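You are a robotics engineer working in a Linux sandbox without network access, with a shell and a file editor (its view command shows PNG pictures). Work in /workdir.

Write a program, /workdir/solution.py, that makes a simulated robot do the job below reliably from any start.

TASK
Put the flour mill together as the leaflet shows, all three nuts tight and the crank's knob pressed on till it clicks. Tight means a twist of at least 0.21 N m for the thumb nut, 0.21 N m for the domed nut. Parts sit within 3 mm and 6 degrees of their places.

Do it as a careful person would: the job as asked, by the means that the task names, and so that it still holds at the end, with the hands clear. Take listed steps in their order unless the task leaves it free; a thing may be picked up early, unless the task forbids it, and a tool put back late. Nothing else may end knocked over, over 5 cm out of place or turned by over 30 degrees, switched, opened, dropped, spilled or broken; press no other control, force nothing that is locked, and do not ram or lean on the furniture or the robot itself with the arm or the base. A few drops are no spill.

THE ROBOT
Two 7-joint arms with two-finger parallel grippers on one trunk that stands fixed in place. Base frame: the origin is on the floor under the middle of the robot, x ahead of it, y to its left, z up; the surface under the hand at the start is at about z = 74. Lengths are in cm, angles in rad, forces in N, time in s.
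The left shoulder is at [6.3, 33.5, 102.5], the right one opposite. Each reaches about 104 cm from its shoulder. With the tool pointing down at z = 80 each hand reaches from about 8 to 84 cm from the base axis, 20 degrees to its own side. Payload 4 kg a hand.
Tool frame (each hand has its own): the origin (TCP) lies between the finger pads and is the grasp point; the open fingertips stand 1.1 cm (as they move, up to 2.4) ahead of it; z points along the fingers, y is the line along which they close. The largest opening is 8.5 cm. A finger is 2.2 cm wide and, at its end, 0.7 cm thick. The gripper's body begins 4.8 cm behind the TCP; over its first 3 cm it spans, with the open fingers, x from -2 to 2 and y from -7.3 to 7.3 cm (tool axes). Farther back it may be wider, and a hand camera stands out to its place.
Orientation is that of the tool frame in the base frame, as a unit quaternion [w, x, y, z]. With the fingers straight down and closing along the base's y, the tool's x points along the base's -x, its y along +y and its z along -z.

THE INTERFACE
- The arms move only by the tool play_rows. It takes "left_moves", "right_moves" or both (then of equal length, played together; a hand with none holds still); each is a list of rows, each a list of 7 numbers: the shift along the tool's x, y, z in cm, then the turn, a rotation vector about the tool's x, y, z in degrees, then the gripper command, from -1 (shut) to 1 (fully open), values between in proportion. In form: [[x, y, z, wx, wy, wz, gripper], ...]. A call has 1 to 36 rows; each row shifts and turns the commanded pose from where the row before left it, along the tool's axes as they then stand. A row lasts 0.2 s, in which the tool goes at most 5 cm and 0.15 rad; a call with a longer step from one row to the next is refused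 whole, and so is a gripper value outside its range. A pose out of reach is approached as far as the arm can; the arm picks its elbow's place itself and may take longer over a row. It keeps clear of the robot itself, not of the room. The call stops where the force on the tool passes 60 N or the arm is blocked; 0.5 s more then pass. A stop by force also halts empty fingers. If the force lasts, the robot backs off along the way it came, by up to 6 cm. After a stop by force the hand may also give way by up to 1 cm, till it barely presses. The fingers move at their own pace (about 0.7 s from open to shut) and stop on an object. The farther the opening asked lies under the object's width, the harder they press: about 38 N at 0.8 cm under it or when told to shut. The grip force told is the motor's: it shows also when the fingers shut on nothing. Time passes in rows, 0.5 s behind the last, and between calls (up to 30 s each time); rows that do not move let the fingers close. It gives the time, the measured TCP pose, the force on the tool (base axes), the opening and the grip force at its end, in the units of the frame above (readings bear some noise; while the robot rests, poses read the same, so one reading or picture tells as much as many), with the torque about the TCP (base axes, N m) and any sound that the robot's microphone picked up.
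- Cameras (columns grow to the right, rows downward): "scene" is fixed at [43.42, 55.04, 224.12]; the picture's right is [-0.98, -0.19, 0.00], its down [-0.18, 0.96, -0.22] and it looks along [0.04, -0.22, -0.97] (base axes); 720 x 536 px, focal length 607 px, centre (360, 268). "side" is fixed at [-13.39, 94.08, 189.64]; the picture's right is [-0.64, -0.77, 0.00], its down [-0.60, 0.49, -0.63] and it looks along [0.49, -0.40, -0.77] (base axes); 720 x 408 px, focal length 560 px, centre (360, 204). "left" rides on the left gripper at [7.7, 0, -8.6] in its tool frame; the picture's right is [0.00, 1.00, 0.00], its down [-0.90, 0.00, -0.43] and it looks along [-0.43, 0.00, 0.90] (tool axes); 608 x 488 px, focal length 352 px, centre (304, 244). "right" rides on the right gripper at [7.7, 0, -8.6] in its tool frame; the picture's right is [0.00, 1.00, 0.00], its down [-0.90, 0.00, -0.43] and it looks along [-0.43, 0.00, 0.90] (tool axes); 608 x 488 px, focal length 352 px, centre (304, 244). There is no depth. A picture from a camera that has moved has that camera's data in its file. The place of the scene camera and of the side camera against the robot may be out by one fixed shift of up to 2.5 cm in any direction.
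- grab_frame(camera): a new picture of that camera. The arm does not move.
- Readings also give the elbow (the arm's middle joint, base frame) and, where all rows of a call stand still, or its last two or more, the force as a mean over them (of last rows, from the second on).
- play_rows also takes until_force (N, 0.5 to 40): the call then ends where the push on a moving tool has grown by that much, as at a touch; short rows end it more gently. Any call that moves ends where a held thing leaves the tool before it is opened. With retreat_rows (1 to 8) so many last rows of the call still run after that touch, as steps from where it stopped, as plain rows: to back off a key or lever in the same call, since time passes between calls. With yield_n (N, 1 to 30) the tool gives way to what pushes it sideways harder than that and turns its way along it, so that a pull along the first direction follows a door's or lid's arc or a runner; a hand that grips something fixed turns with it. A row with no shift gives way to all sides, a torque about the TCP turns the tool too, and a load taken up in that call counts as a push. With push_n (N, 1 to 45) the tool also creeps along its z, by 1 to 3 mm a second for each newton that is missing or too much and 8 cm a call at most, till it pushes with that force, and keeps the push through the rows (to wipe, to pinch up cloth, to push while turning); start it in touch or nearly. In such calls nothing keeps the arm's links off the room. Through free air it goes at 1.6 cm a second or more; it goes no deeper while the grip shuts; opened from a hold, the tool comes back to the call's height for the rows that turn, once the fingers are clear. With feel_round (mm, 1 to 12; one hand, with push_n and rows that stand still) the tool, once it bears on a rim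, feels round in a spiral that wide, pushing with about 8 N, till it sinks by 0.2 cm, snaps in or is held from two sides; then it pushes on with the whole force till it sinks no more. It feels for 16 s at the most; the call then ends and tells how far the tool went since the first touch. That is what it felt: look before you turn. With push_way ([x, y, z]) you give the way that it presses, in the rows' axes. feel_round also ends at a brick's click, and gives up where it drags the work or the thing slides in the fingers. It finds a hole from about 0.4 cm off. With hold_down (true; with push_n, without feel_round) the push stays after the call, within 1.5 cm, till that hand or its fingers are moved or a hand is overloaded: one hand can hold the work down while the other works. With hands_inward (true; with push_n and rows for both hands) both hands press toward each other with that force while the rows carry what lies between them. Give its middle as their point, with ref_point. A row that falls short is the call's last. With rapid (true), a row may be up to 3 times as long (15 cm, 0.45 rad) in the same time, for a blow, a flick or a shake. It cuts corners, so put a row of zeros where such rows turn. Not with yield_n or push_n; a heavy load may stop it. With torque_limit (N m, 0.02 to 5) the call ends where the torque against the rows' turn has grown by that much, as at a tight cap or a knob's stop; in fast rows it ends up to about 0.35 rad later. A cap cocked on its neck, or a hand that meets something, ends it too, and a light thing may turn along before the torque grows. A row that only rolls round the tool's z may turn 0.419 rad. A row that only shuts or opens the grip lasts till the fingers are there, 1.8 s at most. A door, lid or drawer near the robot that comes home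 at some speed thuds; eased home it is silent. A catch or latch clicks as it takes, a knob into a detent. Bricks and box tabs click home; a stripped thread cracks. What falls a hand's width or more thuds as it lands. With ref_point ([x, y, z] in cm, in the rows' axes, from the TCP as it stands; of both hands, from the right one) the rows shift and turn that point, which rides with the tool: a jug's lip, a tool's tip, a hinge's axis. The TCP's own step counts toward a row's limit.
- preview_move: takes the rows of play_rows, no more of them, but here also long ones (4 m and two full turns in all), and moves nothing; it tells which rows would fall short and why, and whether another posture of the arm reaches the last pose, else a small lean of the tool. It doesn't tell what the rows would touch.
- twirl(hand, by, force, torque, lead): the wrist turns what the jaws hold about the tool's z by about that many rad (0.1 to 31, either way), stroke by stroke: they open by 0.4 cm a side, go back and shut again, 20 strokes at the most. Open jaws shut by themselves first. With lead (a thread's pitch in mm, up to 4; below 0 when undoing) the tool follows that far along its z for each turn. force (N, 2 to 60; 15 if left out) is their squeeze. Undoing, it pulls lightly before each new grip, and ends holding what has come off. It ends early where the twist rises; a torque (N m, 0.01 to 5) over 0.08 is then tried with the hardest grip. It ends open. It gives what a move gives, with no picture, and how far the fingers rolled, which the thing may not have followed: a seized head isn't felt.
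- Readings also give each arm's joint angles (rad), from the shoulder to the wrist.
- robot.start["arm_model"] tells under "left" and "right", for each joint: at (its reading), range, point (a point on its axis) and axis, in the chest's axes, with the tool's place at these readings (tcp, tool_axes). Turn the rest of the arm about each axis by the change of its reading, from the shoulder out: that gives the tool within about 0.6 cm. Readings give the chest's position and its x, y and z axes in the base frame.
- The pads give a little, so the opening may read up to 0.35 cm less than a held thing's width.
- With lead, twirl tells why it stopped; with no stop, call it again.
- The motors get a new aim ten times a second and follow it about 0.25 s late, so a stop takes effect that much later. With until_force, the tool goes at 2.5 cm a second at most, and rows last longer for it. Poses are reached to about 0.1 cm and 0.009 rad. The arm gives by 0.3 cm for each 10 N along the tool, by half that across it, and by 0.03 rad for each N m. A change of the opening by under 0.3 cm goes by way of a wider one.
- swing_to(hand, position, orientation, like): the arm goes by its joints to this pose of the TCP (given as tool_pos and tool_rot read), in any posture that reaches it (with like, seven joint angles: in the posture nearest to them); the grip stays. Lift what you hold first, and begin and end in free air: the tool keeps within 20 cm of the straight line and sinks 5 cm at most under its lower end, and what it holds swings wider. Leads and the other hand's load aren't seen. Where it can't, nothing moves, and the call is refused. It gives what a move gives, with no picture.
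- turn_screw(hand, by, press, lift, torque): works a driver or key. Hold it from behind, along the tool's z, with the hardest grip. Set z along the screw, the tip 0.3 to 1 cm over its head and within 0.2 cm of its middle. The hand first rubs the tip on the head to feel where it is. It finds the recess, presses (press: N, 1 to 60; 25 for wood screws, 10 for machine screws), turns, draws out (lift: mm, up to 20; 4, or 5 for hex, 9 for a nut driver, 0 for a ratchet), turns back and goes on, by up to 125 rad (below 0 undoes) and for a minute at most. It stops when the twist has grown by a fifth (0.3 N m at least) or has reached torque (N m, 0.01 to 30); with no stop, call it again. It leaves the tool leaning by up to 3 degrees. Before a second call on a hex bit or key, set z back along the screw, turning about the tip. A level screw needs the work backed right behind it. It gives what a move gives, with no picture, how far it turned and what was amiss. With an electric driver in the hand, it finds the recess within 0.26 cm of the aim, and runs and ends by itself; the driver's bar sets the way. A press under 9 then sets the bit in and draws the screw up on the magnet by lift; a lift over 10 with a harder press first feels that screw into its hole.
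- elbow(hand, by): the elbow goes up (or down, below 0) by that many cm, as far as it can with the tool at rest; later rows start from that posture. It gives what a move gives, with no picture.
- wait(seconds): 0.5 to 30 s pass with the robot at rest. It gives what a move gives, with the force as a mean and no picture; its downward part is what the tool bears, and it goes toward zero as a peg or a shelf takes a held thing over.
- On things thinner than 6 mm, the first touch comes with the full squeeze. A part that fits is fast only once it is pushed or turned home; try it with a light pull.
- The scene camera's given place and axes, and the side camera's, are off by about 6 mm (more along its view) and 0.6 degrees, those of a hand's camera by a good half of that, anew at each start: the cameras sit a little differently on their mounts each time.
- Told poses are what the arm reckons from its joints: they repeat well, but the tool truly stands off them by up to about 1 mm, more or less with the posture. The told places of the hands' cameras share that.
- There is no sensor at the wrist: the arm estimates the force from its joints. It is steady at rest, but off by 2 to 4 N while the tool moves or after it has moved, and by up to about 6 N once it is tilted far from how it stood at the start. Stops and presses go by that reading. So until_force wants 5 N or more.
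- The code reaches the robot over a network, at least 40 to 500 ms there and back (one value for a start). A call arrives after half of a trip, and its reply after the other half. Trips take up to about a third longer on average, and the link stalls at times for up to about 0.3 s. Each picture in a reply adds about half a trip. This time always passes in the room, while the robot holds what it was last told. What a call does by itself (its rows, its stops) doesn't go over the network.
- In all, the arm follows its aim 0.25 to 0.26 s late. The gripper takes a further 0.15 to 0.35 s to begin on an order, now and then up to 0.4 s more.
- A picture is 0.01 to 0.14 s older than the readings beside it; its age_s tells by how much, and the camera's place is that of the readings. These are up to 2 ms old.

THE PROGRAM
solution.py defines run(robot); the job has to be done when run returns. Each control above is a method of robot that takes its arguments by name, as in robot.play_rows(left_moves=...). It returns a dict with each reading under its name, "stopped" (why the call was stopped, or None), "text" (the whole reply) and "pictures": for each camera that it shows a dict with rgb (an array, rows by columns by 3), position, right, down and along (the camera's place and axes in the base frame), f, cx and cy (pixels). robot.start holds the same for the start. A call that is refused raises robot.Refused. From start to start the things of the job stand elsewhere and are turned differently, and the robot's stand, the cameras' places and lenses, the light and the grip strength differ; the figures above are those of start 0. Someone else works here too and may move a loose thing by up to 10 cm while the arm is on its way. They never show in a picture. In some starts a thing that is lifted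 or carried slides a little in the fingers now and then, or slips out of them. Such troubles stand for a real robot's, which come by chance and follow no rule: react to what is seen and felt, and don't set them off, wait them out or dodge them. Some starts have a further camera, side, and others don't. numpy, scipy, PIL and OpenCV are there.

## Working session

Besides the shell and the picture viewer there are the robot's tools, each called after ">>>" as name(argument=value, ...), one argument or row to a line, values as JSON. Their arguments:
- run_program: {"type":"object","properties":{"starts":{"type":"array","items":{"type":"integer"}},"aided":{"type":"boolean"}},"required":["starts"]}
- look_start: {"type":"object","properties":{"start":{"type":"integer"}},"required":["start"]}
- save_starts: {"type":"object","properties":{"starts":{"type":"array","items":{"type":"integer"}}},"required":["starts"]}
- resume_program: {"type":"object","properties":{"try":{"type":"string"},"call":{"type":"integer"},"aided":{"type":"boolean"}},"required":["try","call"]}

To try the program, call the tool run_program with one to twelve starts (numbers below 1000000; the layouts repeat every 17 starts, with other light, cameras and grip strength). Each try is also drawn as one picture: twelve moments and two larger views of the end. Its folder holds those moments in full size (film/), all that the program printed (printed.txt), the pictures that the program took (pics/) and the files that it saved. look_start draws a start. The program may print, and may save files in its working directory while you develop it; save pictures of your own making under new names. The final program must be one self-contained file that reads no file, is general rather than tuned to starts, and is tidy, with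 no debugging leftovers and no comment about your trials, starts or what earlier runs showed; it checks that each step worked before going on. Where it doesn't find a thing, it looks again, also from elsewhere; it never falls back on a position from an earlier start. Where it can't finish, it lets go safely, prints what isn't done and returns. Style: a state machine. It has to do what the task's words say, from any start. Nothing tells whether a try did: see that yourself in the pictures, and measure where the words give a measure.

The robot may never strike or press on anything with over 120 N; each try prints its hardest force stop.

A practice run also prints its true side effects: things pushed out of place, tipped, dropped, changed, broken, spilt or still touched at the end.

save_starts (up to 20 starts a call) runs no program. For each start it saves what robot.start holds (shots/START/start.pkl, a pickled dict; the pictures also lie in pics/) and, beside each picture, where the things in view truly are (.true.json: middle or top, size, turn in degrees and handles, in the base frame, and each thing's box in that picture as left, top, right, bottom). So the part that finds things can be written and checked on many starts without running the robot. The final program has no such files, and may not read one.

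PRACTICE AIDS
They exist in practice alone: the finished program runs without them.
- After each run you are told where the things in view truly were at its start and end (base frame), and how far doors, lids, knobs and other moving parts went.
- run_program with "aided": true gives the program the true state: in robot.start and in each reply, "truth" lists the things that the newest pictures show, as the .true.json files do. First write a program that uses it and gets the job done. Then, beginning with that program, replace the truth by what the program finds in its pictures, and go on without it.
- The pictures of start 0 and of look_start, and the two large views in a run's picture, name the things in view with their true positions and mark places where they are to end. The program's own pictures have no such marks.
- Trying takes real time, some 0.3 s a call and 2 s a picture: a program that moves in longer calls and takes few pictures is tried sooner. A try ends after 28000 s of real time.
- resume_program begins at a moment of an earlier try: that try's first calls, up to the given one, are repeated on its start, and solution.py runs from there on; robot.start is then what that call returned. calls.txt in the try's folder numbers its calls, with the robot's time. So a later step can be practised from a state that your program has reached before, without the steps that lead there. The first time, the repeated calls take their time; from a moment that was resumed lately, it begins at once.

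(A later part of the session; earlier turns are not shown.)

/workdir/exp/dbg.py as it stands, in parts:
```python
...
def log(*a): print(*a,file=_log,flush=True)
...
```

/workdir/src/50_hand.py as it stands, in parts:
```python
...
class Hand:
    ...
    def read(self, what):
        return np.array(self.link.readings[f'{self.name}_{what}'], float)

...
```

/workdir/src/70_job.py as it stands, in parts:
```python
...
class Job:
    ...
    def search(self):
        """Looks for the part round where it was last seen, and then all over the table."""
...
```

>>> run_program(
  starts=[1,3,4,5,11,14],
  aided=true,
)

```text
start 1: the program ran to its end; ended at 453 s after 256 calls; force stops 0; side effects: mill spindle is still touched; picture: runs/011_start1/film.png
truly, at the start (base frame, cm): flour drawer middle [53.6, 49.7, 76.9], turned -90.0 degrees; flour drawer middle [53.6, 58.9, 76.9], turned -90.0 degrees; bronze bearing middle [55.7, -15.7, 75.2], turned 177.0 degrees; spindle middle [56.0, 15.3, 84.8], turned -90.0 degrees; lower millstone middle [54.4, 77.6, 75.7], turned 62.0 degrees; feed worm middle [47.0, 77.9, 75.5], turned 125.0 degrees; upper millstone middle [47.5, 69.0, 76.0], turned -90.0 degrees; stone case middle [37.5, 74.1, 77.9], turned -14.0 degrees; hopper middle [39.5, 50.5, 78.7], turned -90.0 degrees; black pillar middle [56.0, 8.0, 81.1], turned -90.0 degrees; black pillar middle [56.0, 1.2, 81.1], turned -90.0 degrees; bridge bar middle [36.7, 4.5, 76.5], turned -90.0 degrees; white bush middle [51.4, -10.2, 76.7], turned -52.0 degrees; crank middle [62.4, 36.8, 75.8], turned 89.0 degrees; thumb nut middle [46.0, 18.9, 75.9], turned -161.0 degrees; thumb nut middle [60.2, -2.5, 75.9], turned 75.0 degrees
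truly, at the end (base frame, cm): flour drawer middle [51.0, 27.8, 77.9], turned -90.0 degrees; flour drawer middle [51.0, 37.1, 77.9], turned -90.0 degrees; bronze bearing middle [53.3, 32.4, 81.8], turned -144.0 degrees; spindle middle [35.2, 61.1, 106.1], turned -105.0 degrees; lower millstone middle [54.4, 77.6, 75.7], turned 62.0 degrees; feed worm middle [47.0, 77.9, 75.5], turned 125.0 degrees; upper millstone middle [47.5, 69.0, 76.0], turned -90.0 degrees; stone case middle [37.5, 74.1, 77.9], turned -14.0 degrees; hopper middle [39.5, 50.5, 78.7], turned -90.0 degrees; black pillar middle [56.0, 8.0, 81.1], turned -90.0 degrees; black pillar middle [56.0, 1.2, 81.1], turned -90.0 degrees; bridge bar middle [36.7, 4.5, 76.5], turned -90.0 degrees; white bush middle [51.4, -10.2, 76.7], turned -52.0 degrees; crank middle [62.4, 36.8, 75.8], turned 89.0 degrees; thumb nut middle [46.0, 18.9, 75.9], turned -161.0 degrees; thumb nut middle [60.2, -2.5, 75.9], turned 75.0 degrees
insert spindle: it does not go on
set_down spindle: it does not sit in the fingers as it should
set_down spindle: it does not sit in the fingers as it should
set_down spindle: it does not sit in the fingers as it should
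set_down spindle: it does not sit in the fingers as it should
set_down spindle: it does not sit in the fingers as it should

start 3: the program ran to its end; ended at 1851 s after 881 calls; force stops 0; side effects: mill crank is still touched; picture: runs/011_start3/film.png
truly, at the start (base frame, cm): flour drawer middle [53.6, 44.7, 76.9], turned -90.0 degrees; flour drawer middle [53.6, 53.9, 76.9], turned -90.0 degrees; bronze bearing middle [61.7, -9.8, 75.2], turned 98.0 degrees; spindle middle [56.0, 10.3, 84.8], turned -90.0 degrees; lower millstone middle [55.6, 68.3, 76.1], turned -113.0 degrees; feed worm middle [33.7, 33.2, 76.7], turned -147.0 degrees; upper millstone middle [45.0, 74.1, 74.8], turned 159.0 degrees; stone case middle [39.5, 56.5, 77.9], turned -90.0 degrees; hopper middle [39.5, 45.5, 78.7], turned -90.0 degrees; black pillar middle [56.0, 3.0, 81.1], turned -90.0 degrees; black pillar middle [56.0, -3.8, 81.1], turned -90.0 degrees; bridge bar middle [36.7, -0.5, 76.5], turned -90.0 degrees; white bush middle [51.4, 7.8, 76.7], turned 2.0 degrees; crank middle [63.0, 9.6, 76.4], turned -75.0 degrees; thumb nut middle [42.9, -12.5, 75.9], turned -114.0 degrees; thumb nut middle [32.4, 25.0, 75.9], turned 125.0 degrees
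truly, at the end (base frame, cm): flour drawer middle [50.9, 22.7, 77.9], turned -91.0 degrees; flour drawer middle [51.0, 32.1, 77.9], turned -91.0 degrees; bronze bearing middle [53.3, 27.3, 81.8], turned 55.0 degrees; spindle middle [53.3, 27.3, 90.4], turned -86.0 degrees; lower millstone middle [53.3, 27.3, 84.3], turned -176.0 degrees; feed worm middle [53.3, 27.3, 86.7], turned -86.0 degrees; upper millstone middle [53.3, 27.3, 86.0], turned 85.0 degrees; stone case middle [53.2, 27.3, 84.9], turned 76.0 degrees; hopper middle [53.2, 27.2, 90.5], turned -109.0 degrees; black pillar middle [53.3, 34.8, 88.1], turned -53.0 degrees; black pillar middle [53.2, 19.9, 88.1], turned -55.0 degrees; bridge bar middle [53.3, 27.4, 94.5], turned -91.0 degrees; white bush middle [53.3, 27.4, 95.7], turned 67.0 degrees; crank middle [36.1, 61.0, 110.4], turned 0.0 degrees; thumb nut middle [53.4, 34.9, 95.8], turned -52.0 degrees; thumb nut middle [53.2, 19.9, 95.8], turned 23.0 degrees
insert upper millstone: it does not go on
carry stone case: the left arm was held up
pick hopper: the fingers met something
insert crank: play_rows was refused: row 3 steps farther than a row can; nothing moved
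set_down crank: it does not sit in the fingers as it should
set_down crank: it does not sit in the fingers as it should
insert crank: play_rows was refused: row 3 steps farther than a row can; nothing moved
set_down crank: it does not sit in the fingers as it should
set_down crank: it does not sit in the fingers as it should

start 4: the program ran to its end; ended at 1577 s after 833 calls; force stops 0; side effects: mill crown is still touched; picture: runs/011_start4/film.png
truly, at the start (base frame, cm): flour drawer middle [58.6, 39.7, 76.9], turned -90.0 degrees; flour drawer middle [58.6, 48.9, 76.9], turned -90.0 degrees; bronze bearing middle [55.2, -26.0, 75.2], turned 36.0 degrees; spindle middle [61.0, 5.3, 84.8], turned -90.0 degrees; lower millstone middle [61.0, 68.9, 74.9], turned -142.0 degrees; feed worm middle [37.2, 63.0, 76.7], turned -23.0 degrees; upper millstone middle [49.6, 67.2, 75.7], turned 79.0 degrees; stone case middle [44.5, 51.5, 77.9], turned -90.0 degrees; hopper middle [44.5, 40.5, 78.7], turned -90.0 degrees; black pillar middle [61.0, -2.0, 81.1], turned -90.0 degrees; black pillar middle [61.0, -8.8, 81.1], turned -90.0 degrees; bridge bar middle [41.7, -5.5, 76.5], turned -90.0 degrees; white bush middle [49.5, -11.7, 76.7], turned -109.0 degrees; crank middle [69.6, -5.1, 76.4], turned -133.0 degrees; thumb nut middle [38.5, 11.1, 75.9], turned 110.0 degrees; thumb nut middle [65.5, -19.0, 75.9], turned -32.0 degrees
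truly, at the end (base frame, cm): flour drawer middle [55.9, 17.7, 77.9], turned -90.0 degrees; flour drawer middle [55.9, 27.2, 77.9], turned -90.0 degrees; spindle middle [58.1, 22.5, 90.4], turned -91.0 degrees; lower millstone middle [58.1, 22.6, 84.3], turned -91.0 degrees; feed worm middle [58.2, 22.6, 86.7], turned 89.0 degrees; stone case middle [58.1, 22.5, 84.9], turned -36.0 degrees; hopper middle [58.2, 22.6, 90.5], turned -113.0 degrees; black pillar middle [58.2, 30.0, 88.1], turned -41.0 degrees; black pillar middle [58.2, 15.0, 88.1], turned -70.0 degrees; bridge bar middle [58.2, 22.5, 94.5], turned -90.0 degrees; white bush middle [58.2, 22.6, 95.7], turned -34.0 degrees; crank middle [42.5, 7.8, 77.0], turned 40.0 degrees; thumb nut middle [46.1, 13.9, 76.5], turned 3.0 degrees; thumb nut middle [58.2, 30.0, 95.8], turned -90.0 degrees; domed nut middle [34.9, 61.0, 110.5], turned -47.0 degrees; crank knob middle [52.0, 2.5, 76.6], turned -47.0 degrees
insert stone case: it does not go on
insert bridge bar: it does not go on
steady domed nut: the other hand missed the crank
recover domed nut: there is no room to set it down
recover domed nut: there is no room to set it down
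recover domed nut: there is no room to set it down
recover domed nut: there is no room to set it down
recover domed nut: there is no room to set it down

start 5: the program ran to its end; ended at 1805 s after 632 calls; force stops 0; side effects: none; picture: runs/011_start5/film.png
truly, at the start (base frame, cm): flour drawer middle [63.6, 39.7, 76.9], turned -90.0 degrees; flour drawer middle [63.6, 48.9, 76.9], turned -90.0 degrees; bronze bearing middle [75.3, -16.8, 75.2], turned 52.0 degrees; spindle middle [66.0, 5.3, 84.8], turned -90.0 degrees; lower millstone middle [49.7, 68.0, 75.6], turned 15.0 degrees; feed worm middle [66.0, 69.0, 75.5], turned -145.0 degrees; upper millstone middle [57.8, 63.8, 76.0], turned 36.0 degrees; stone case middle [49.5, 51.5, 77.9], turned -90.0 degrees; hopper middle [49.5, 40.5, 78.7], turned -90.0 degrees; black pillar middle [66.0, -2.0, 81.1], turned -90.0 degrees; black pillar middle [66.0, -8.8, 81.1], turned -90.0 degrees; bridge bar middle [46.7, -5.5, 76.5], turned -90.0 degrees; white bush middle [59.3, -13.0, 76.7], turned -113.0 degrees; crank middle [53.2, 0.6, 77.8], turned -90.0 degrees; thumb nut middle [75.8, 17.3, 74.7], turned 110.0 degrees; thumb nut middle [43.1, 21.4, 75.9], turned 167.0 degrees
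truly, at the end (base frame, cm): flour drawer middle [63.6, 39.7, 76.9], turned -90.0 degrees; flour drawer middle [63.6, 48.9, 76.9], turned -90.0 degrees; bronze bearing middle [63.3, 22.6, 81.8], turned 79.0 degrees; spindle middle [63.4, 22.5, 90.4], turned -98.0 degrees; lower millstone middle [49.7, 68.2, 75.6], turned 15.0 degrees; feed worm middle [66.0, 69.0, 75.5], turned -145.0 degrees; upper millstone middle [57.8, 63.8, 76.0], turned 36.0 degrees; stone case middle [49.5, 51.5, 77.9], turned -90.0 degrees; hopper middle [49.5, 40.5, 78.7], turned -90.0 degrees; black pillar middle [63.3, 15.1, 88.1], turned -85.0 degrees; black pillar middle [63.4, 30.1, 88.1], turned -67.0 degrees; bridge bar middle [63.4, 22.6, 94.5], turned -90.0 degrees; white bush middle [63.4, 22.5, 95.7], turned -75.0 degrees; crank middle [62.8, 17.8, 99.1], turned -98.0 degrees; thumb nut middle [63.3, 30.0, 95.8], turned 171.0 degrees; thumb nut middle [63.3, 15.0, 95.8], turned 131.0 degrees
release knob: the left hand was held up
search knob: it is nowhere to be seen
search knob: it is nowhere to be seen
search knob: it is nowhere to be seen

start 11: the program ran to its end; ended at 1361 s after 441 calls; force stops 0; side effects: none; picture: runs/011_start11/film.png
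truly, at the start (base frame, cm): flour drawer middle [65.6, 36.1, 75.7], turned -3.0 degrees; flour drawer middle [53.6, 58.9, 76.9], turned -90.0 degrees; bronze bearing middle [38.8, -9.9, 76.4], turned -112.0 degrees; spindle middle [56.0, 15.3, 84.8], turned -90.0 degrees; lower millstone middle [50.9, 78.9, 74.9], turned 132.0 degrees; feed worm middle [34.8, 60.8, 76.7], turned -5.0 degrees; upper millstone middle [47.5, 69.0, 76.0], turned -90.0 degrees; stone case middle [38.9, 78.2, 77.5], turned -162.0 degrees; hopper middle [39.5, 50.5, 78.7], turned -90.0 degrees; black pillar middle [56.0, 8.0, 81.1], turned -90.0 degrees; black pillar middle [56.0, 1.2, 81.1], turned -90.0 degrees; bridge bar middle [36.7, 4.5, 76.5], turned -90.0 degrees; white bush middle [54.8, -9.0, 76.7], turned 54.0 degrees; crank middle [43.2, 10.6, 77.8], turned -90.0 degrees; thumb nut middle [65.4, -8.4, 74.7], turned 137.0 degrees; thumb nut middle [57.9, -14.9, 74.7], turned 115.0 degrees
truly, at the end (base frame, cm): flour drawer middle [65.6, 36.1, 75.7], turned -3.0 degrees; flour drawer middle [53.6, 58.9, 76.9], turned -90.0 degrees; bronze bearing middle [53.3, 32.6, 81.8], turned -70.0 degrees; spindle middle [53.3, 32.5, 90.4], turned -93.0 degrees; lower millstone middle [50.9, 78.9, 74.9], turned 132.0 degrees; feed worm middle [34.8, 60.8, 76.7], turned -5.0 degrees; upper millstone middle [47.5, 69.0, 76.0], turned -90.0 degrees; stone case middle [38.9, 78.4, 77.5], turned -161.0 degrees; hopper middle [39.5, 50.5, 78.7], turned -90.0 degrees; black pillar middle [53.3, 39.9, 88.1], turned -16.0 degrees; black pillar middle [53.3, 24.9, 88.1], turned -37.0 degrees; bridge bar middle [53.4, 32.5, 94.5], turned -90.0 degrees; white bush middle [53.4, 32.4,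 95.7], turned 108.0 degrees; crank middle [53.3, 27.7, 99.1], turned -90.0 degrees; thumb nut middle [53.3, 25.0, 95.8], turned 58.0 degrees; thumb nut middle [53.3, 40.0, 95.8], turned 91.0 degrees

start 14: the program ran to its end; ended at 2049 s after 1042 calls; force stops 0; side effects: none; picture: runs/011_start14/film.png
truly, at the start (base frame, cm): flour drawer middle [53.6, 39.7, 76.9], turned -90.0 degrees; flour drawer middle [41.6, 68.6, 76.5], turned -96.0 degrees; bronze bearing middle [64.5, 14.6, 75.2], turned 163.0 degrees; spindle middle [56.0, 5.3, 84.8], turned -90.0 degrees; lower millstone middle [56.5, 67.4, 75.8], turned 113.0 degrees; feed worm middle [33.8, 59.8, 76.7], turned 94.0 degrees; upper millstone middle [47.5, 59.0, 76.0], turned -90.0 degrees; stone case middle [39.5, 51.5, 77.9], turned -90.0 degrees; hopper middle [39.5, 40.5, 78.7], turned -90.0 degrees; black pillar middle [56.0, -2.0, 81.1], turned -90.0 degrees; black pillar middle [56.0, -8.8, 81.1], turned -90.0 degrees; bridge bar middle [36.7, -5.5, 76.5], turned -90.0 degrees; white bush middle [63.7, -2.8, 75.5], turned 60.0 degrees; crank middle [43.2, 0.6, 77.8], turned -90.0 degrees; thumb nut middle [50.4, -6.5, 75.9], turned -1.0 degrees; thumb nut middle [51.1, -11.2, 75.9], turned 65.0 degrees
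truly, at the end (base frame, cm): flour drawer middle [53.6, 39.7, 76.9], turned -90.0 degrees; flour drawer middle [41.5, 69.1, 76.4], turned -90.0 degrees; bronze bearing middle [53.3, 22.6, 81.8], turned -170.0 degrees; spindle middle [53.3, 22.5, 90.4], turned -89.0 degrees; lower millstone middle [56.5, 67.8, 75.7], turned 115.0 degrees; feed worm middle [33.8, 59.8, 76.7], turned 94.0 degrees; upper millstone middle [47.5, 59.0, 76.0], turned -90.0 degrees; stone case middle [39.5, 51.5, 77.9], turned -90.0 degrees; hopper middle [39.5, 40.5, 78.7], turned -90.0 degrees; black pillar middle [53.4, 30.1, 88.1], turned -22.0 degrees; black pillar middle [53.3, 15.1, 88.1], turned -37.0 degrees; bridge bar middle [53.3, 22.6, 94.5], turned -90.0 degrees; white bush middle [53.3, 22.5, 95.7], turned 113.0 degrees; crank middle [53.8, 17.8, 99.1], turned -84.0 degrees; thumb nut middle [53.3, 15.1, 95.8], turned -30.0 degrees; thumb nut middle [53.4, 30.1, 95.8], turned 98.0 degrees
release knob: the left hand was held up
search knob: it is nowhere to be seen
search knob: it is nowhere to be seen
search knob: it is nowhere to be seen
```

```bash
cd /workdir; cat > tools/lg.sh <<'EOF'
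#!/bin/bash
# lg.sh RUN START PATTERN AFTER [nth]  : log excerpt
awk -v p="$3" -v a="$4" -v k="${5:-1}" '$0~p{c++; if(c==k){n=a+1}} n>0{print; n--}' /workdir/runs/$(printf %03d $1)_start$2/log.txt | sed -E "s/\{'until_force': ([0-9]+)(.0)?\}/u\1/; s/ +/ /g; s/\[ /[/g; s/ \]/]/g; s/play_/p/; s/-0\. /0 /g; s/0\. /0 /g; s/inspect_load/load/" | cut -c1-${W:-170}
EOF
chmod +x tools/lg.sh; W=330 tools/lg.sh 11 11 "^INSERT thumb" 36
```

```text
INSERT thumb nut cpu 47
 #247 460s l p3 [0.01 7.52 101.89] F [0 -1 0] w 2.75 part [0 7.5 99.27] 
 #248 462s l p2 [-0.01 7.49 100.33] F [1 -1 0] w 2.75 part [-0.03 7.47 97.71] 
 #249 463s l p2 [0.02 7.51 99.91] F [-1 -1 1] w 2.75 part [0.01 7.49 97.29] 
 #250 464s l p4 u7 [0.02 7.49 99.15] F [1 -1 0] w 2.75 part [0.01 7.47 96.53] 
 #251 466s l p4 u7 [0.04 7.49 98.46] F [-2 -1 -1] w 2.73 part [0.03 7.47 95.84] TOUCH 
 #252 468s l p4 u7 [0.04 7.49 98.46] F [0 -1 1] w 2.73 part [0.03 7.47 95.84] TOUCH 
TIGHTEN thumb nut
 look v47 call 253 TRUE [12.04 -40.97 74.7] yaw 137.0 tilt 0 z [74.0, 75.4] TRUE [-0.04 7.43 96.5] yaw 117.0 tilt 0 z [95.8, 97.2]
 #254 529s l twirl {'by': 12.566370614359172, 'torque': 0.33, 'lead': 1.5} [-0.03 7.39 98.25] F [0 -1 0] w 4.08 part [-0.04 7.39 95.63] {'fingers rolled': 12.566, 'strokes': 5}
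 TEXT ['fingers rolled: 12.566', 'strokes: 5'] [0.23 0.2 0.03]
 look v48 call 255 TRUE [12.04 -40.97 74.7] yaw 137.0 tilt 0 z [74.0, 75.4] TRUE [-0.04 7.43 96.3] yaw 127.0 tilt 0 z [95.5, 97.0]
 sunk 0.23333333333333428 turns 2
 #256 530s l p2 [-0.03 7.37 98.17] F [0 -1 1] w 4.08 part [-0.04 7.36 95.55] 
 #257 590s l twirl {'by': 12.566370614359172, 'torque': 0.33, 'lead': 1.5} [0 7.43 98.02] F [0 0 2] w 3.88 part [-0.01 7.44 95.4] {'fingers rolled': 12.566, 'strokes': 5}
 TEXT ['fingers rolled: 12.566', 'strokes: 5'] [0.15 0.1 0.05]
 look v49 call 258 TRUE [12.04 -40.97 74.7] yaw 137.0 tilt 0 z [74.0, 75.4] TRUE [-0.04 7.43 96.] yaw 127.0 tilt 0 z [95.3, 96.7]
 sunk 0.5 turns 4
 #259 592s l p2 [0.01 7.45 97.92] F [-1 0 1] w 3.88 part [0.01 7.47 95.3] 
 #260 652s l twirl {'by': 12.566370614359172, 'torque': 0.33, 'lead': 1.25} [0.02 7.44 97.66] F [-1 -2 0] w 3.88 part [0.02 7.48 95.04] {'fingers rolled': 12.566, 'strokes': 5}
 TEXT ['fingers rolled: 12.566', 'strokes: 5'] [0.42 0.09 0.09]
 look v50 call 261 TRUE [12.04 -40.97 74.7] yaw 137.0 tilt 0 z [74.0, 75.4] TRUE [-0.04 7.43 95.8] yaw 128.0 tilt 0 z [95.0, 96.5]
 sunk 0.7333333333333343 turns 6
 #262 654s l p2 [0.02 7.42 97.64] F [-1 -1 1] w 3.88 part [0.01 7.47 95.02] 
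 #263 667s l twirl {'by': 12.566370614359172, 'torque': 0.33, 'lead': 1.2222222222222239} [0.04 7.42 97.63] F [0 0 1] w 3.88 part [0.04 7.44 95.01] the twist at the wrist rose to the torque asked for {'fingers rolled': 0.367, 'strokes': 2}
 TEXT ['fingers rolled: 0.367', 'strokes: 2', 'stopped: the twist at the wrist rose to the torque asked for'] [0.05 -0.07 0.17]
 look v51 call 264 TRUE [12.04 -40.97 74.7] yaw 137.0 tilt 0 z [74.0, 75.4] TRUE [-0.04 7.43 95.8] yaw 91.0 tilt 0 z [95.0, 96.5]
RELEASE thumb nut cpu 47
 #265 668s l p1 [0.02 7.46 97.63] F [-1 0 1] w 4.8 part [0.03 7.48 95.01] 
 #266 670s l p5 [0.02 7.43 103.65] F [0 -1 0] w 4.8 
CHECK thumb nut cpu 47
 look v52 call 267 TRUE [12.04 -40.97 74.7] yaw 137.0 tilt 0 z [74.0, 75.4] TRUE [-0.04 7.43 95.8] yaw 91.0 tilt 0 z [95.0, 96.5]
 fit track BODY sup 0.73 c [-1.13 -0.01 85.99] d [-0.02 -0.01 0.] rot [0 0 -0.1] yaw -0.1 tilt 0.0
 fit track BODY sup 0.74 c [-1.13 -0.02 85.99] d [-0.02 -0.02 0.] rot [0 0 -0.1] yaw -0.1 tilt 0.0
 fit check THUMB_NUT sup 0.59 c [0.07 7.49 95.71] d [0.03 0 0.] rot [0 0 -0.] yaw -36.3 tilt 0.0
CHOOSE thumb nut cpu 48
APPROACH thumb nut cpu 48
```

```bash
cd /workdir && W=260 tools/lg.sh 11 11 "^STEADY" 200 | grep -v "swing\|TEXT \[.\?'\?twirl" | head -100
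```

```text
STEADY domed nut cpu 59
 #380 1057s r p1 [-18.17 -70.52 111.98] F [2 0 1] w 2.92 part [-18.29 -70.52 109.49] 
 look v74 call 383
 fit sight_crank CRANK sup 0.42 c [0.04 -4.71 99.17] d [-0.04 -0.02 -0.] rot [0 0 -0.4] yaw -90.0 tilt 0.0
 fit sight_crank CRANK sup 0.42 c [0.04 -4.71 99.17] d [-0.04 -0.02 -0.] rot [0 0 -0.4] yaw -90.0 tilt 0.0
 #384 1066s r p7 [0.46 -10.76 101.17] F [0 0 -1] w 2.92 part [-0.07 -8.85 99.65] 
 #385 1068s r p1 [0.44 -10.76 101.13] F [-1 0 -1] w 0.75 part [-0.07 -8.86 99.59] 
CARRY domed nut cpu 59
 look v75 call 387
 fit load DOMED_NUT sup 0.40 c [-0.04 0.04 103.72] d [0.02 0.03 -0.] rot [0 0 -0.] yaw 70.1 tilt 0.2
 fit load DOMED_NUT sup 0.40 c [-0.04 0.04 103.72] d [0.02 0.03 -0.] rot [0 0 -0.] yaw 70.1 tilt 0.2
 fit load DOMED_NUT sup 0.44 c [-0.06 -0.22 103.83] d [0.01 0 -0.02] rot [0 -0.2 -0.] yaw 70.1 tilt 13.3
 fit track BODY sup 0.67 c [-1.12 0.06 85.99] d [-0.02 0.06 0.] rot [0 0 -0.] yaw -0.1 tilt 0.0
 fit track BODY sup 0.67 c [-1.12 0.08 85.99] d [-0.02 -0.02 0.] rot [0 0 -0.] yaw -0.1 tilt 0.0
 fit sight SPINDLE sup 0.40 c [0.04 -0.15 90.4] d [0.01 -0.03 -0.] rot [0.1 0.1 0.] yaw 0.2 tilt 0.7
INSERT domed nut cpu 60
 #388 1074s l p2 [-0.03 -0.56 105.01] F [1 -2 1] w 2.75 part [0 -0.28 102.53] 
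 #389 1075s l p2 [-0.03 -0.53 103.41] F [-1 -3 1] w 2.75 part [-0.01 -0.25 100.93] 
 #390 1076s l p2 [-0.02 -0.52 102.99] F [-2 -3 1] w 2.75 part [0 -0.24 100.51] 
 #391 1077s l p4 u7 [-0.02 -0.51 102.31] F [0 -1 1] w 2.75 part [0 -0.23 99.83] 
 #392 1079s l p4 u7 [-0.01 -0.5 101.98] F [0 -1 2] w 2.75 part [0.01 -0.22 99.5] TOUCH 
 #393 1081s l p4 u7 [-0.01 -0.51 101.98] F [1 -2 2] w 2.75 part [0.01 -0.23 99.5] TOUCH 
TIGHTEN domed nut
 look v76 call 394
 #395 1143s l twirl {'by': 12.566370614359172, 'torque': 0.33, 'lead': 1.2222222222222239} [0.23 -0.32 101.58] F [0 -2 2] w 4.12 part [0.24 0 99.1] {'fingers rolled': 12.566, 'strokes': 6}
 TEXT ['fingers rolled: 12.566', 'strokes: 6'] [0.26 -0.02 0.07]
 look v77 call 396
 #397 1204s l twirl {'by': 12.566370614359172, 'torque': 0.33, 'lead': 1.2222222222222239} [0.17 -0.24 101.29] F [-1 -1 2] w 4.08 part [0.26 -0.23 98.79] {'fingers rolled': 10.612, 'strokes': 7}
 TEXT ['fingers rolled: 10.612', 'strokes: 7'] [0.21 -0.17 0.05]
 look v78 call 398
 #399 1265s l twirl {'by': 12.566370614359172, 'torque': 0.33, 'lead': 1.2222222222222239} [0.17 -0.32 101.13] F [1 -1 1] w 4.33 part [0.33 -0.3 98.64] {'fingers rolled': 12.217, 'strokes': 5}
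 TEXT ['fingers rolled: 12.217', 'strokes: 5'] [0.15 0.2 0.05]
 look v79 call 400
 #401 1291s l twirl {'by': 12.566370614359172, 'torque': 0.33, 'lead': 1.2222222222222239} [0.33 -0.32 101.07] F [0 -2 2] w 4.12 part [0.5 -0.16 98.58] the twist at the wrist rose to the torque asked for {'fingers rolled': 1.85, 'strokes': 3}
 TEXT ['fingers rolled: 1.85', 'strokes: 3', 'stopped: the twist at the wrist rose to the torque asked for'] [0.37 -0.02 0.1]
 look v80 call 402
RELEASE domed nut cpu 61
 #403 1293s l p1 [0.28 -0.31 101.12] F [0 -1 2] w 5.05 part [0.45 -0.15 98.63] 
 #404 1294s l p5 [0.26 -0.31 107.15] F [0 0 2] w 5.05 
CHECK domed nut cpu 61
 look v81 call 405
 fit track BODY sup 0.81 c [-1.07 -0.01 85.99] d [0.04 -0.01 0.] rot [0 0 -0.] yaw -0.2 tilt 0.0
 fit track BODY sup 0.81 c [-1.06 -0.01 85.99] d [-0.06 -0.01 0.] rot [0 0 -0.1] yaw -0.2 tilt 0.0
 fit check DOMED_NUT sup 0.39 c [0.35 -0.27 99.82] d [-0.1 -0.15 -0.] rot [0 0 -0.] yaw 19.5 tilt 0.0
CHOOSE domed nut cpu 61
APPROACH knob cpu 61
 #406 1299s r p1 [0.38 -10.74 101.58] F [0 1 0] w 2.95 
 #407 1300s r p3 [0.41 -10.82 104.12] F [0 0 0] w 2.95 
 #408 1301s r p2 [0.45 -10.71 104.59] F [-1 0 -1] w 2.95 
 #414 1315s l p1 [-15.8 -11.52 84.94] F [0 -1 0] w 5.05 
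 look v82 call 415
 fit measure KNOB sup 0.69 c [-16.01 -11.71 77.35] d [0.05 0.01 0.] rot [0 0 0.] yaw 0.1 tilt 0.0
 fit measure KNOB sup 0.69 c [-16.01 -11.71 77.35] d [0.05 0.01 0.] rot [0 0 0.] yaw 0.1 tilt 0.0
 move left cost 0.7 fam (0, 0, 15, 1.15) w 2.9 spin 225 open 5.1 -> None
PICK knob cpu 62
 #416 1316s l p2 [-15.75 -11.47 84.01] F [2 -1 1] w 5.05 
 #417 1320s l p11 u8 [-15.8 -11.5 78.91] F [0 0 1] w 5.05 
 #418 1321s l p2 [-15.81 -11.5 78.94] F [0 0 0] w 5.05 
 #419 1322s l p1 [-15.8 -11.5 78.93] F [0 -2 1] w 2.85 
 #420 1324s l p6 [-15.76 -11.5 84.93] F [-1 0 1] w 2.85 part [-15.98 -11.7 81.2] 
 look v83 call 421
 fit load KNOB sup 0.71 c [-16.03 -11.76 83.34] d [-0.07 -0.08 -0.] rot [0 0 -0.] yaw 0.1 tilt 0.0
 fit load KNOB sup 0.71 c [-16.03 -11.76 83.34] d [-0.07 -0.08 -0.] rot [0 0 -0.] yaw 0.1 tilt 0.0
 fit load KNOB sup 0.68 c [-16.01 -11.75 83.28] d [0.02 0.01 -0.06] rot [-0.6 0.6 0.] yaw 0.1 tilt 0.7
CARRY knob cpu 63
 look v84 call 424
 fit load KNOB sup 0.65 c [1.77 -7.79 105.58] d [0.02 -0.01 0.] rot [0 0 0.] yaw 39.6 tilt 0.0
 fit load KNOB sup 0.65 c [1.77 -7.79 105.58] d [0.02 -0.01 0.] rot [0 0 0.] yaw 39.6 tilt 0.0
 fit load KNOB sup 0.64 c [1.77 -7.78 105.55] d [0.02 0.01 -0.03] rot [-0.4 0.4 0.] yaw 39.6 tilt 0.5
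 fit track BODY sup 0.88 c [-1.12 -0.03 85.99] d [-0.02 -0.03 0.] rot [0 0 0.1] yaw -0.1 tilt 0.0
 fit track BODY sup 0.88 c [-1.13 -0.03 85.99] d [-0.02 -0.03 0.] rot [0 0 0.1] yaw -0.1 tilt 0.0
 fit sight CRANK sup 0.56 c [0.03 -4.77 99.17] d [-0.02 -0.06 -0.] rot [0 0 -0.3] yaw -90.2 tilt 0.0
INSERT knob cpu 63
 #425 1332s l p3 [0.01 -9.23 107.09] F [-1 0 1] w 2.85 part [-0.02 -9.64 103.35] 
 #426 1333s l p2 [0.04 -9.2 105.62] F [2 0 3] w 2.85 part [0.02 -9.62 101.88] 
 #427 1334s l p2 [0.05 -9.2 105.12] F [0 0 2] w 2.85 part [0.01 -9.62 101.38] 
 #428 1336s l p4 u7 [0.06 -9.19 104.37] F [0 0 1] w 2.85 part [0.04 -9.61 100.63] 
 #429 1337s l p4 u7 [0.03 -9.21 103.68] F [-1 -1 1] w 2.85 part [-0.01 -9.63 99.94] 
 #430 1339s l p4 u7 [0.07 -9.2 102.91] F [1 0 2] w 2.85 part [0.03 -9.62 99.17] 
 #431 1340s l p4 u7 [0.07 -9.22 102.28] F [0 -1 4] w 2.85 part [0.04 -9.61 98.54] 
PRESS knob cpu 64
 #432 1343s l p10 {'push_n': 12} [0.09 -9.28 102.11] F [-1 -3 12] w 2.85 part [0.08 -9.69 98.37] {'heard': 'snap'}
 #433 1346s l p10 {'push_n': 22} [0.19 -9.35 101.99] F [1 -2 23] w 2.8 part [0.21 -9.77 98.25] 
 #434 1349s l p10 {'push_n': 35} [0.16 -9.33 98.14] F [-4 0 25] w 2.67 part [0.19 -9.75 94.4] 
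 #435 1350s l p2 [0.12 -9.32 98.13] F [-4 -1 24] w 2.67 part [0.15 -9.73 94.39] 
RELEASE knob cpu 64
 #436 1352s l p1 [0.14 -9.23 98.42] F [0 -1 1] w 3.52 part [0.19 -9.72 94.69] 
 #437 1354s l p5 [0.09 -9.12 103.02] F [-2 0 1] w 3.52 
 #438 1355s l p2 [0.12 -9.18 104.39] F [-1 0 2] w 3.52 
CHECK knob cpu 64
 look v85 call 439
 fit track BODY sup 0.86 c [-1.1 0.01 85.99] d [0.01 0.01 0.] rot [0 0 -0.] yaw -0.1 tilt 0.0
 fit track BODY sup 0.85 c [-1.1 0.01 85.99] d [0.01 0.01 0.] rot [0 0 -0.] yaw -0.1 tilt 0.0
 fit check KNOB sup 0.61 c [0.03 -9.74 100.77] d [-0.08 0 -0.] rot [0 0 0.] yaw 39.7 tilt 0.0
CHOOSE knob cpu 64
FINISH knob cpu 64
```

```bash
cd /workdir
ls runs/011_start1 | grep -v pkl; tools/lg.sh 11 1 "^PICK spindle" 40 | grep -v swing; tools/lg.sh 11 1 "^RECOVER spindle" 14
```

```text
calls.txt
film
film.png
full.txt
log.txt
pics
printed.txt
solution.py
PICK spindle cpu 46
 #163 310s l p2 [2.73 -17.21 95.88] F [0 0 -1] w 3.4 
 #164 313s l p11 u8 [2.71 -17.17 90.78] F [1 0 0] w 3.4 
 #165 314s l p2 [2.71 -17.18 90.8] F [1 0 0] w 3.4 
 #166 316s l p1 [2.71 -17.17 90.8] F [1 0 0] w 1.16 
 #167 317s l p6 [2.7 -17.21 96.82] F [0 0 -2] w 1.16 part [2.7 -17.25 81.22] 
 look v33 call 168 TRUE [2.64 -17.14 90.8] yaw -90.0 tilt 0 z [81.2, 100.4]
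 fit load SPINDLE sup 0.63 c [2.74 -17.2 90.82] d [-0.01 0.01 -0.] rot [0 0 -0.8] yaw -0.1 tilt 0.1
 fit load SPINDLE sup 0.63 c [2.74 -17.2 90.82] d [-0.01 0.01 -0.] rot [0 0 -0.8] yaw -0.1 tilt 0.1
 fit load SPINDLE sup 0.45 c [3.12 -17.1 90.05] d [0.01 0.01 -0.] rot [0 -0.1 -0.3] yaw 0.5 tilt 5.2
CARRY spindle cpu 47
 look v34 call 173 TRUE [-1.58 2.16 95.3] yaw -89.0 tilt 23 z [85.9, 104.6]
 fit load SPINDLE sup 0.09 c [-0.07 2.48 95.1] d [-0.01 0.02 -0.] rot [0 0 -0.2] yaw -0.3 tilt 0.2
 fit load SPINDLE sup 0.09 c [-0.07 2.48 95.1] d [-0.01 0.02 -0.] rot [0 0 -0.2] yaw -0.3 tilt 0.2
 fit load SPINDLE sup 0.47 c [-2.06 1.94 96.07] d [-0.06 0.03 0.01] rot [0 0.3 -0.5] yaw -0.7 tilt 15.5
 fit track BODY sup 0.78 c [-1.13 -0.01 85.99] d [-0.03 -0.01 0.] rot [0 0 -0.] yaw -0.1 tilt 0.0
 fit track BODY sup 0.78 c [-1.13 -0.02 85.99] d [-0.03 -0.02 0.] rot [0 0 -0.] yaw -0.1 tilt 0.0
 fit sight BEARING sup 0.83 c [0.05 0.01 81.8] d [0.05 0.02 -0.] rot [0 0 0.] yaw 45.1 tilt 0.0
INSERT spindle cpu 48
 #174 328s l p4 [0.69 0.16 100.5] F [-1 1 -1] w 1.16 part [0.1 -0.05 85.5] 
 #175 329s l p2 [0.68 0.22 99.02] F [-1 0 -2] w 1.16 part [0.06 0.02 84.02] 
 #176 330s l p2 [0.71 0.22 98.52] F [-1 0 -1] w 1.16 part [0.12 0.01 83.52] 
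 #177 332s l p6 u7 [0.63 0.23 97.32] F [-1 0 -2] w 1.16 part [0.04 0.07 82.32] 
 #178 334s l p7 u7 [0.64 0.23 96.46] F [-1 0 1] w 1.16 part [0.02 0.07 81.46] TOUCH 
 #179 336s l p4 u7 [0.66 0.21 96.45] F [-1 0 0] w 1.16 part [0.16 0.07 81.45] TOUCH 
 #180 338s l p4 u7 [0.61 0.18 96.45] F [-1 0 0] w 1.16 part [-0.05 0 81.45] TOUCH 
 #181 339s l p4 [0.59 0.16 96.74] F [-1 0 -2] w 1.16 part [-0.07 -0.02 81.74] 
 #182 341s l p5 u7 [0.68 0.18 96.41] F [-1 0 0] w 1.16 part [0.05 0.01 81.41] TOUCH 
 #183 342s l p4 [0.62 0.17 96.69] F [-2 0 -2] w 1.16 part [-0.04 0 81.69] 
 #184 344s l p5 u7 [0.56 0.16 96.4] F [-1 0 -1] w 1.16 part [0.02 0.02 81.4] TOUCH 
 #185 345s l p4 [0.72 0.24 96.69] F [-2 0 -1] w 1.16 part [0.13 0.05 81.69] 
 #186 347s l p5 u7 [0.67 0.2 96.37] F [-1 0 -1] w 1.16 part [0.08 0.02 81.37] TOUCH 
 #187 348s l p4 [0.63 0.21 96.67] F [-2 0 -4] w 1.16 part [0.07 0.03 81.67] 
 #188 350s l p5 u7 [0.62 0.24 96.35] F [-1 0 0] w 1.16 part [0.06 0.06 81.35] TOUCH 
 #189 351s l p4 [0.57 0.12 96.69] F [-2 0 -2] w 1.16 part [-0.08 -0.07 81.69] 
 #190 353s l p5 u7 [0.6 0.11 96.61] F [-2 1 0] w 1.16 part [-0.08 -0.09 81.62] TOUCH 
 #191 354s l p4 [0.62 0.24 96.71] F [-2 0 -1] w 1.16 part [0.03 0.06 81.71] 
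RECOVER spindle cpu 48
 #241 434s l p10 u15 [0.6 0.02 100.03] F [0 0 -3] w 1.16 part [-0.14 -0.21 85.04] 
SET_DOWN spindle cpu 48
 #242 435s l swing [0.45 -0.11 103.96] F [0 0 -2] w 1.16 part [-0.29 -0.34 88.97] 
 #243 439s l swing [-9.56 8.11 103.22] F [0 -1 -2] w 1.16 part [-17.2 19.36 96.87] 
 #244 441s l swing [-5.54 11.99 99.7] F [0 0 -2] w 1.16 part [-12.36 16.75 87.2] 
 #245 442s l swing [0.71 20.07 103.98] F [0 0 -3] w 1.16 part [0.08 19.94 88.98] 
 #246 444s l swing [0.62 20.15 96.2] F [0 0 -2] w 1.16 part [-0.01 20.03 81.2] 
 look v35 call 247 TRUE [2.42 20.78 90.6] yaw -88.0 tilt 22 z [81.2, 100.0]
 fit load SPINDLE sup 0.17 c [0.03 20.01 90.84] d [0 0 0.] rot [0 0 0.] yaw -0.0 tilt 0.1
 fit load SPINDLE sup 0.17 c [0.03 20.01 90.84] d [0 0 0.] rot [0 0 0.] yaw -0.0 tilt 0.1
 fit load SPINDLE sup 0.15 c [-1.34 19.59 90.58] d [0 -0.01 0.02] rot [0.1 -0.1 -0.3] yaw -0.4 tilt 15.2
!! SETBACK set_down spindle it does not sit in the fingers as it should
RECOVER spindle cpu 48
SET_DOWN spindle cpu 48
```

```bash
cd /workdir && cat > tools/slips.py <<'EOF'
import re,sys,glob,numpy as np
for r in sorted(glob.glob(f'/workdir/runs/{int(sys.argv[1]):03d}_*')):
    L=open(r+'/log.txt').read().split('\n'); st=''; n=0
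    for i,l in enumerate(L):
        if re.match('[A-Z]',l): st=l.split(' cpu')[0]
        if l.startswith('  look') and 'inspect_load' in L[i+1]:
            n+=1; F=[]
            for k in L[i+1:i+6]:
                m=re.search(r'inspect_load \w+ sup (\S+) c \[(.*?)\] d \[(.*?)\].*tilt (\S+)',k)
                if m: F.append((float(m[1]),np.array(m[2].split(),float),np.array(m[3].split(),float),float(m[4])))
            T=[(np.array(a.split(),float),float(b)) for a,b in re.findall(r'TRUE \[(.*?)\] yaw \S+ tilt (\S+)',l)]
            if not T:
                if F[0][0]<.3: print(r[-7:],l.split()[1],st,'no truth',[f[0] for f in F])
                continue
            c,t=min(T,key=lambda e:np.linalg.norm(e[0]-F[0][1])); e=c-F[0][1]
            if np.linalg.norm(e)>.25 or abs(t-F[0][3])>2.5 or F[0][0]<.3: print(r[-7:],l.split()[1],st,'true-prior',(e+F[0][2]).round(2),'tilt',t,'| near',F[0][0],e.round(2),F[0][3],'| far',F[-1][0],(c-F[-1][1]).round(2),F[-1][3])
    print(r[-7:],n,'looks')
EOF
python tools/slips.py 11 | sed -E 's/ +/ /g; s/\[ /[/g'; python tools/slips.py 10 | grep -v "start1[26]"| sed -E 's/ +/ /g; s/\[ /[/g'
```

```text
_start1 v34 CARRY spindle true-prior [-1.52 -0.3 0.2 ] tilt 23.0 | near 0.09 [-1.51 -0.32 0.2 ] 0.2 | far 0.47 [0.48 0.22 -0.77] 15.5
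_start1 v35 SET_DOWN spindle true-prior [2.39 0.77 -0.24] tilt 22.0 | near 0.17 [2.39 0.77 -0.24] 0.1 | far 0.15 [3.76 1.19 0.02] 15.2
_start1 v36 SET_DOWN spindle true-prior [2.38 0.77 -0.21] tilt 22.0 | near 0.17 [2.37 0.77 -0.21] 0.1 | far 0.15 [3.7 1.16 0.08] 14.8
_start1 v37 SET_DOWN spindle true-prior [2.37 0.77 -0.21] tilt 22.0 | near 0.19 [2.35 0.77 -0.21] 0.1 | far 0.16 [3.7 1.17 0.07] 14.9
_start1 v38 SET_DOWN spindle true-prior [2.37 0.78 -0.21] tilt 22.0 | near 0.16 [2.37 0.77 -0.21] 0.1 | far 0.15 [3.71 1.16 0.07] 14.9
_start1 v39 SET_DOWN spindle true-prior [2.38 0.78 -0.21] tilt 22.0 | near 0.19 [2.37 0.77 -0.21] 0.1 | far 0.16 [3.71 1.17 0.06] 15.0
_start1 13 looks
start11 v70 PICK domed nut no truth [0.27, 0.27, 0.53]
start11 26 looks
start14 v67 PICK domed nut no truth [0.18, 0.18, 0.43]
start14 22 looks
_start3 v40 PICK lower millstone true-prior [0.08 -0.32 0.08] tilt 0.0 | near 0.12 [0.05 -0.46 0.08] 0.1 | far 0.78 [0.2 -0.38 -0.05] 0.1
_start3 v41 CARRY lower millstone true-prior [0. -0.34 0.08] tilt 0.0 | near 0.8 [0. -0.34 0.08] 0.2 | far 0.82 [-0.03 -0.34 0.09] 0.2
_start3 v48 PICK upper millstone true-prior [0.2 -0.39 0.06] tilt 0.0 | near 0.41 [0.29 -0.56 0.06] 0.1 | far 0.47 [0.31 -0.22 -0.12] 0.1
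_start3 v49 CARRY upper millstone true-prior [-0.3 -0.36 0.11] tilt 0.0 | near 0.5 [-0.35 -0.39 0.11] 0.1 | far 0.66 [-0.01 -0.35 -0.05] 0.3
_start3 v50 SET_DOWN upper millstone true-prior [0.18 -0.66 -0.07] tilt 9.0 | near 0.3 [0.16 -0.59 -0.07] 0.1 | far 0.8 [0.22 -0.24 -0.03] 9.1
_start3 v56 PICK stone case true-prior [0.22 -0.01 0.02] tilt 0.0 | near 0.5 [0.26 0.13 0.02] 0.1 | far 0.45 [0.9 0.19 0.01] 0.7
_start3 v62 PICK stone case true-prior [0.17 0.25 0.08] tilt 0.0 | near 0.46 [0.11 0.33 0.08] 0.1 | far 0.51 [0.44 0.7 -0.02] 0.3
_start3 v63 CARRY stone case true-prior [-0.04 -0.44 0.04] tilt 2.0 | near 0.66 [0.04 -0.4 0.04] 0.2 | far 0.43 [-0.22 -0.69 0.53] 8.8
_start3 v71 PICK hopper true-prior [0.21 -0.18 0.02] tilt 1.0 | near 0.23 [0.25 -0.22 0.02] 0.1 | far 0.58 [0.19 -0.38 -0.16] 0.1
_start3 v72 CARRY hopper true-prior [0.13 -0.3 -0.03] tilt 1.0 | near 0.6 [0.14 -0.31 -0.03] 0.3 | far 0.6 [0.13 -0.3 -0.04] 0.4
_start3 v84 CARRY bridge bar true-prior [0.19 -0.14 -0.32] tilt 3.0 | near 0.33 [0.17 -0.1 -0.32] 0.2 | far 0.83 [0.2 -0.16 -0.01] 3.2
_start3 v88 CARRY bush true-prior [0.13 -0.15 0.14] tilt 3.0 | near 0.6 [0.16 -0.15 0.14] 0.4 | far 0.61 [0.16 -0.1 0.1 ] 0.2
_start3 v91 PICK thumb nut true-prior [-0.01 -0.21 0.1 ] tilt 0.0 | near 0.64 [0.11 -0.25 0.1 ] 0.1 | far 0.38 [0.02 -0.94 0.9 ] 4.5
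_start3 v100 PICK thumb nut true-prior [0.06 -0.17 0.03] tilt 0.0 | near 0.53 [0.08 -0.28 0.03] 0.1 | far 0.45 [-0.4 -0.7 0.75] 1.6
_start3 v109 PICK crank true-prior [0.1 -0.11 0.14] tilt 16.0 | near 0.66 [0.2 -0.12 0.11] 16.2 | far 0.45 [0.38 -0.21 0.88] 19.6
_start3 v110 SET_DOWN crank true-prior [0.13 -0.2 0.25] tilt 0.0 | near 0.66 [0.15 -0.19 0.25] 0.2 | far 0.67 [0.16 -0.19 0.18] 0.3
_start3 v114 SET_DOWN crank true-prior [0.29 0.04 -0.37] tilt 15.0 | near 0.18 [0.34 0.05 -0.37] 0.3 | far 0.69 [0.01 0.05 0.14] 15.6
_start3 v115 SET_DOWN crank true-prior [0.34 -0.04 -0.4 ] tilt 15.0 | near 0.13 [0.36 -0.03 -0.4 ] 0.3 | far 0.7 [0.07 -0.04 0.1 ] 15.5
_start3 v116 SET_DOWN crank true-prior [0.31 -0.07 -0.38] tilt 15.0 | near 0.21 [0.38 -0.09 -0.38] 0.3 | far 0.69 [0.04 -0.06 0.12] 15.5
_start3 v119 CARRY crank true-prior [0.12 -0.22 0.09] tilt 0.0 | near 0.63 [0.14 -0.22 0.09] 0.1 | far 0.62 [0.14 -0.22 0.08] 0.2
_start3 v120 SET_DOWN crank true-prior [0.49 -0.02 -0.64] tilt 22.0 | near 0.19 [0.53 -0.05 -0.64] 0.1 | far 0.42 [0.32 -0.04 -0.23] 16.9
_start3 v121 SET_DOWN crank true-prior [0.46 -0.03 -0.67] tilt 22.0 | near 0.17 [0.48 -0.07 -0.67] 0.2 | far 0.41 [0.29 -0.05 -0.24] 17.2
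_start3 47 looks
_start4 v48 PICK upper millstone true-prior [0.04 -0.26 0.1 ] tilt 0.0 | near 0.63 [0. -0.39 0.1 ] 0.0 | far 0.79 [0.07 -0.15 -0.06] 0.4
_start4 v49 CARRY upper millstone true-prior [-0.2 -0.12 0.14] tilt 0.0 | near 0.64 [-0.19 -0.11 0.14] 0.2 | far 0.79 [0.05 -0.07 -0.01] 0.3
_start4 v60 PICK hopper true-prior [0.23 0.04 0.07] tilt 1.0 | near 0.27 [0.21 -0.05 0.07] 0.0 | far 0.61 [0.12 -0.18 -0.07] 0.0
_start4 v74 SET_DOWN bridge bar true-prior [0.14 -0.06 0.28] tilt 3.0 | near 0.53 [0.22 -0.07 0.28] 0.1 | far 0.83 [0.16 -0.07 0.07] 2.9
_start4 45 looks
_start5 v69 PICK domed nut no truth [0.26, 0.26, 0.53]
_start5 26 looks
_start1 13 looks
_start3 v36 PICK spindle true-prior [0.15 -0.18 0.02] tilt 0.0 | near 0.55 [0.24 -0.12 0.02] 0.3 | far 0.42 [0.1 0. 0.71] 3.2
_start3 v45 PICK lower millstone true-prior [0.09 -0.46 0.04] tilt 0.0 | near 0.36 [0.14 -0.66 0.04] 0.1 | far 0.75 [0.21 -0.42 -0.1 ] 0.3
_start3 v46 CARRY lower millstone true-prior [-0.04 -0.37 -0.03] tilt 0.0 | near 0.83 [-0.03 -0.38 -0.03] 0.3 | far 0.84 [-0.05 -0.38 -0.03] 0.3
_start3 14 looks
_start5 v47 PICK feed worm true-prior [-0.13 -0.17 0.07] tilt 0.0 | near 0.37 [-0.18 -0.27 0.07] 0.1 | far 0.47 [-0.11 -0.12 -0.03] 0.8
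_start5 v48 CARRY feed worm true-prior [-0.28 -0.03 0.04] tilt 0.0 | near 0.45 [-0.28 -0.05 0.04] 0.2 | far 0.48 [-0.82 -0.15 0.28] 13.4
_start5 16 looks
```

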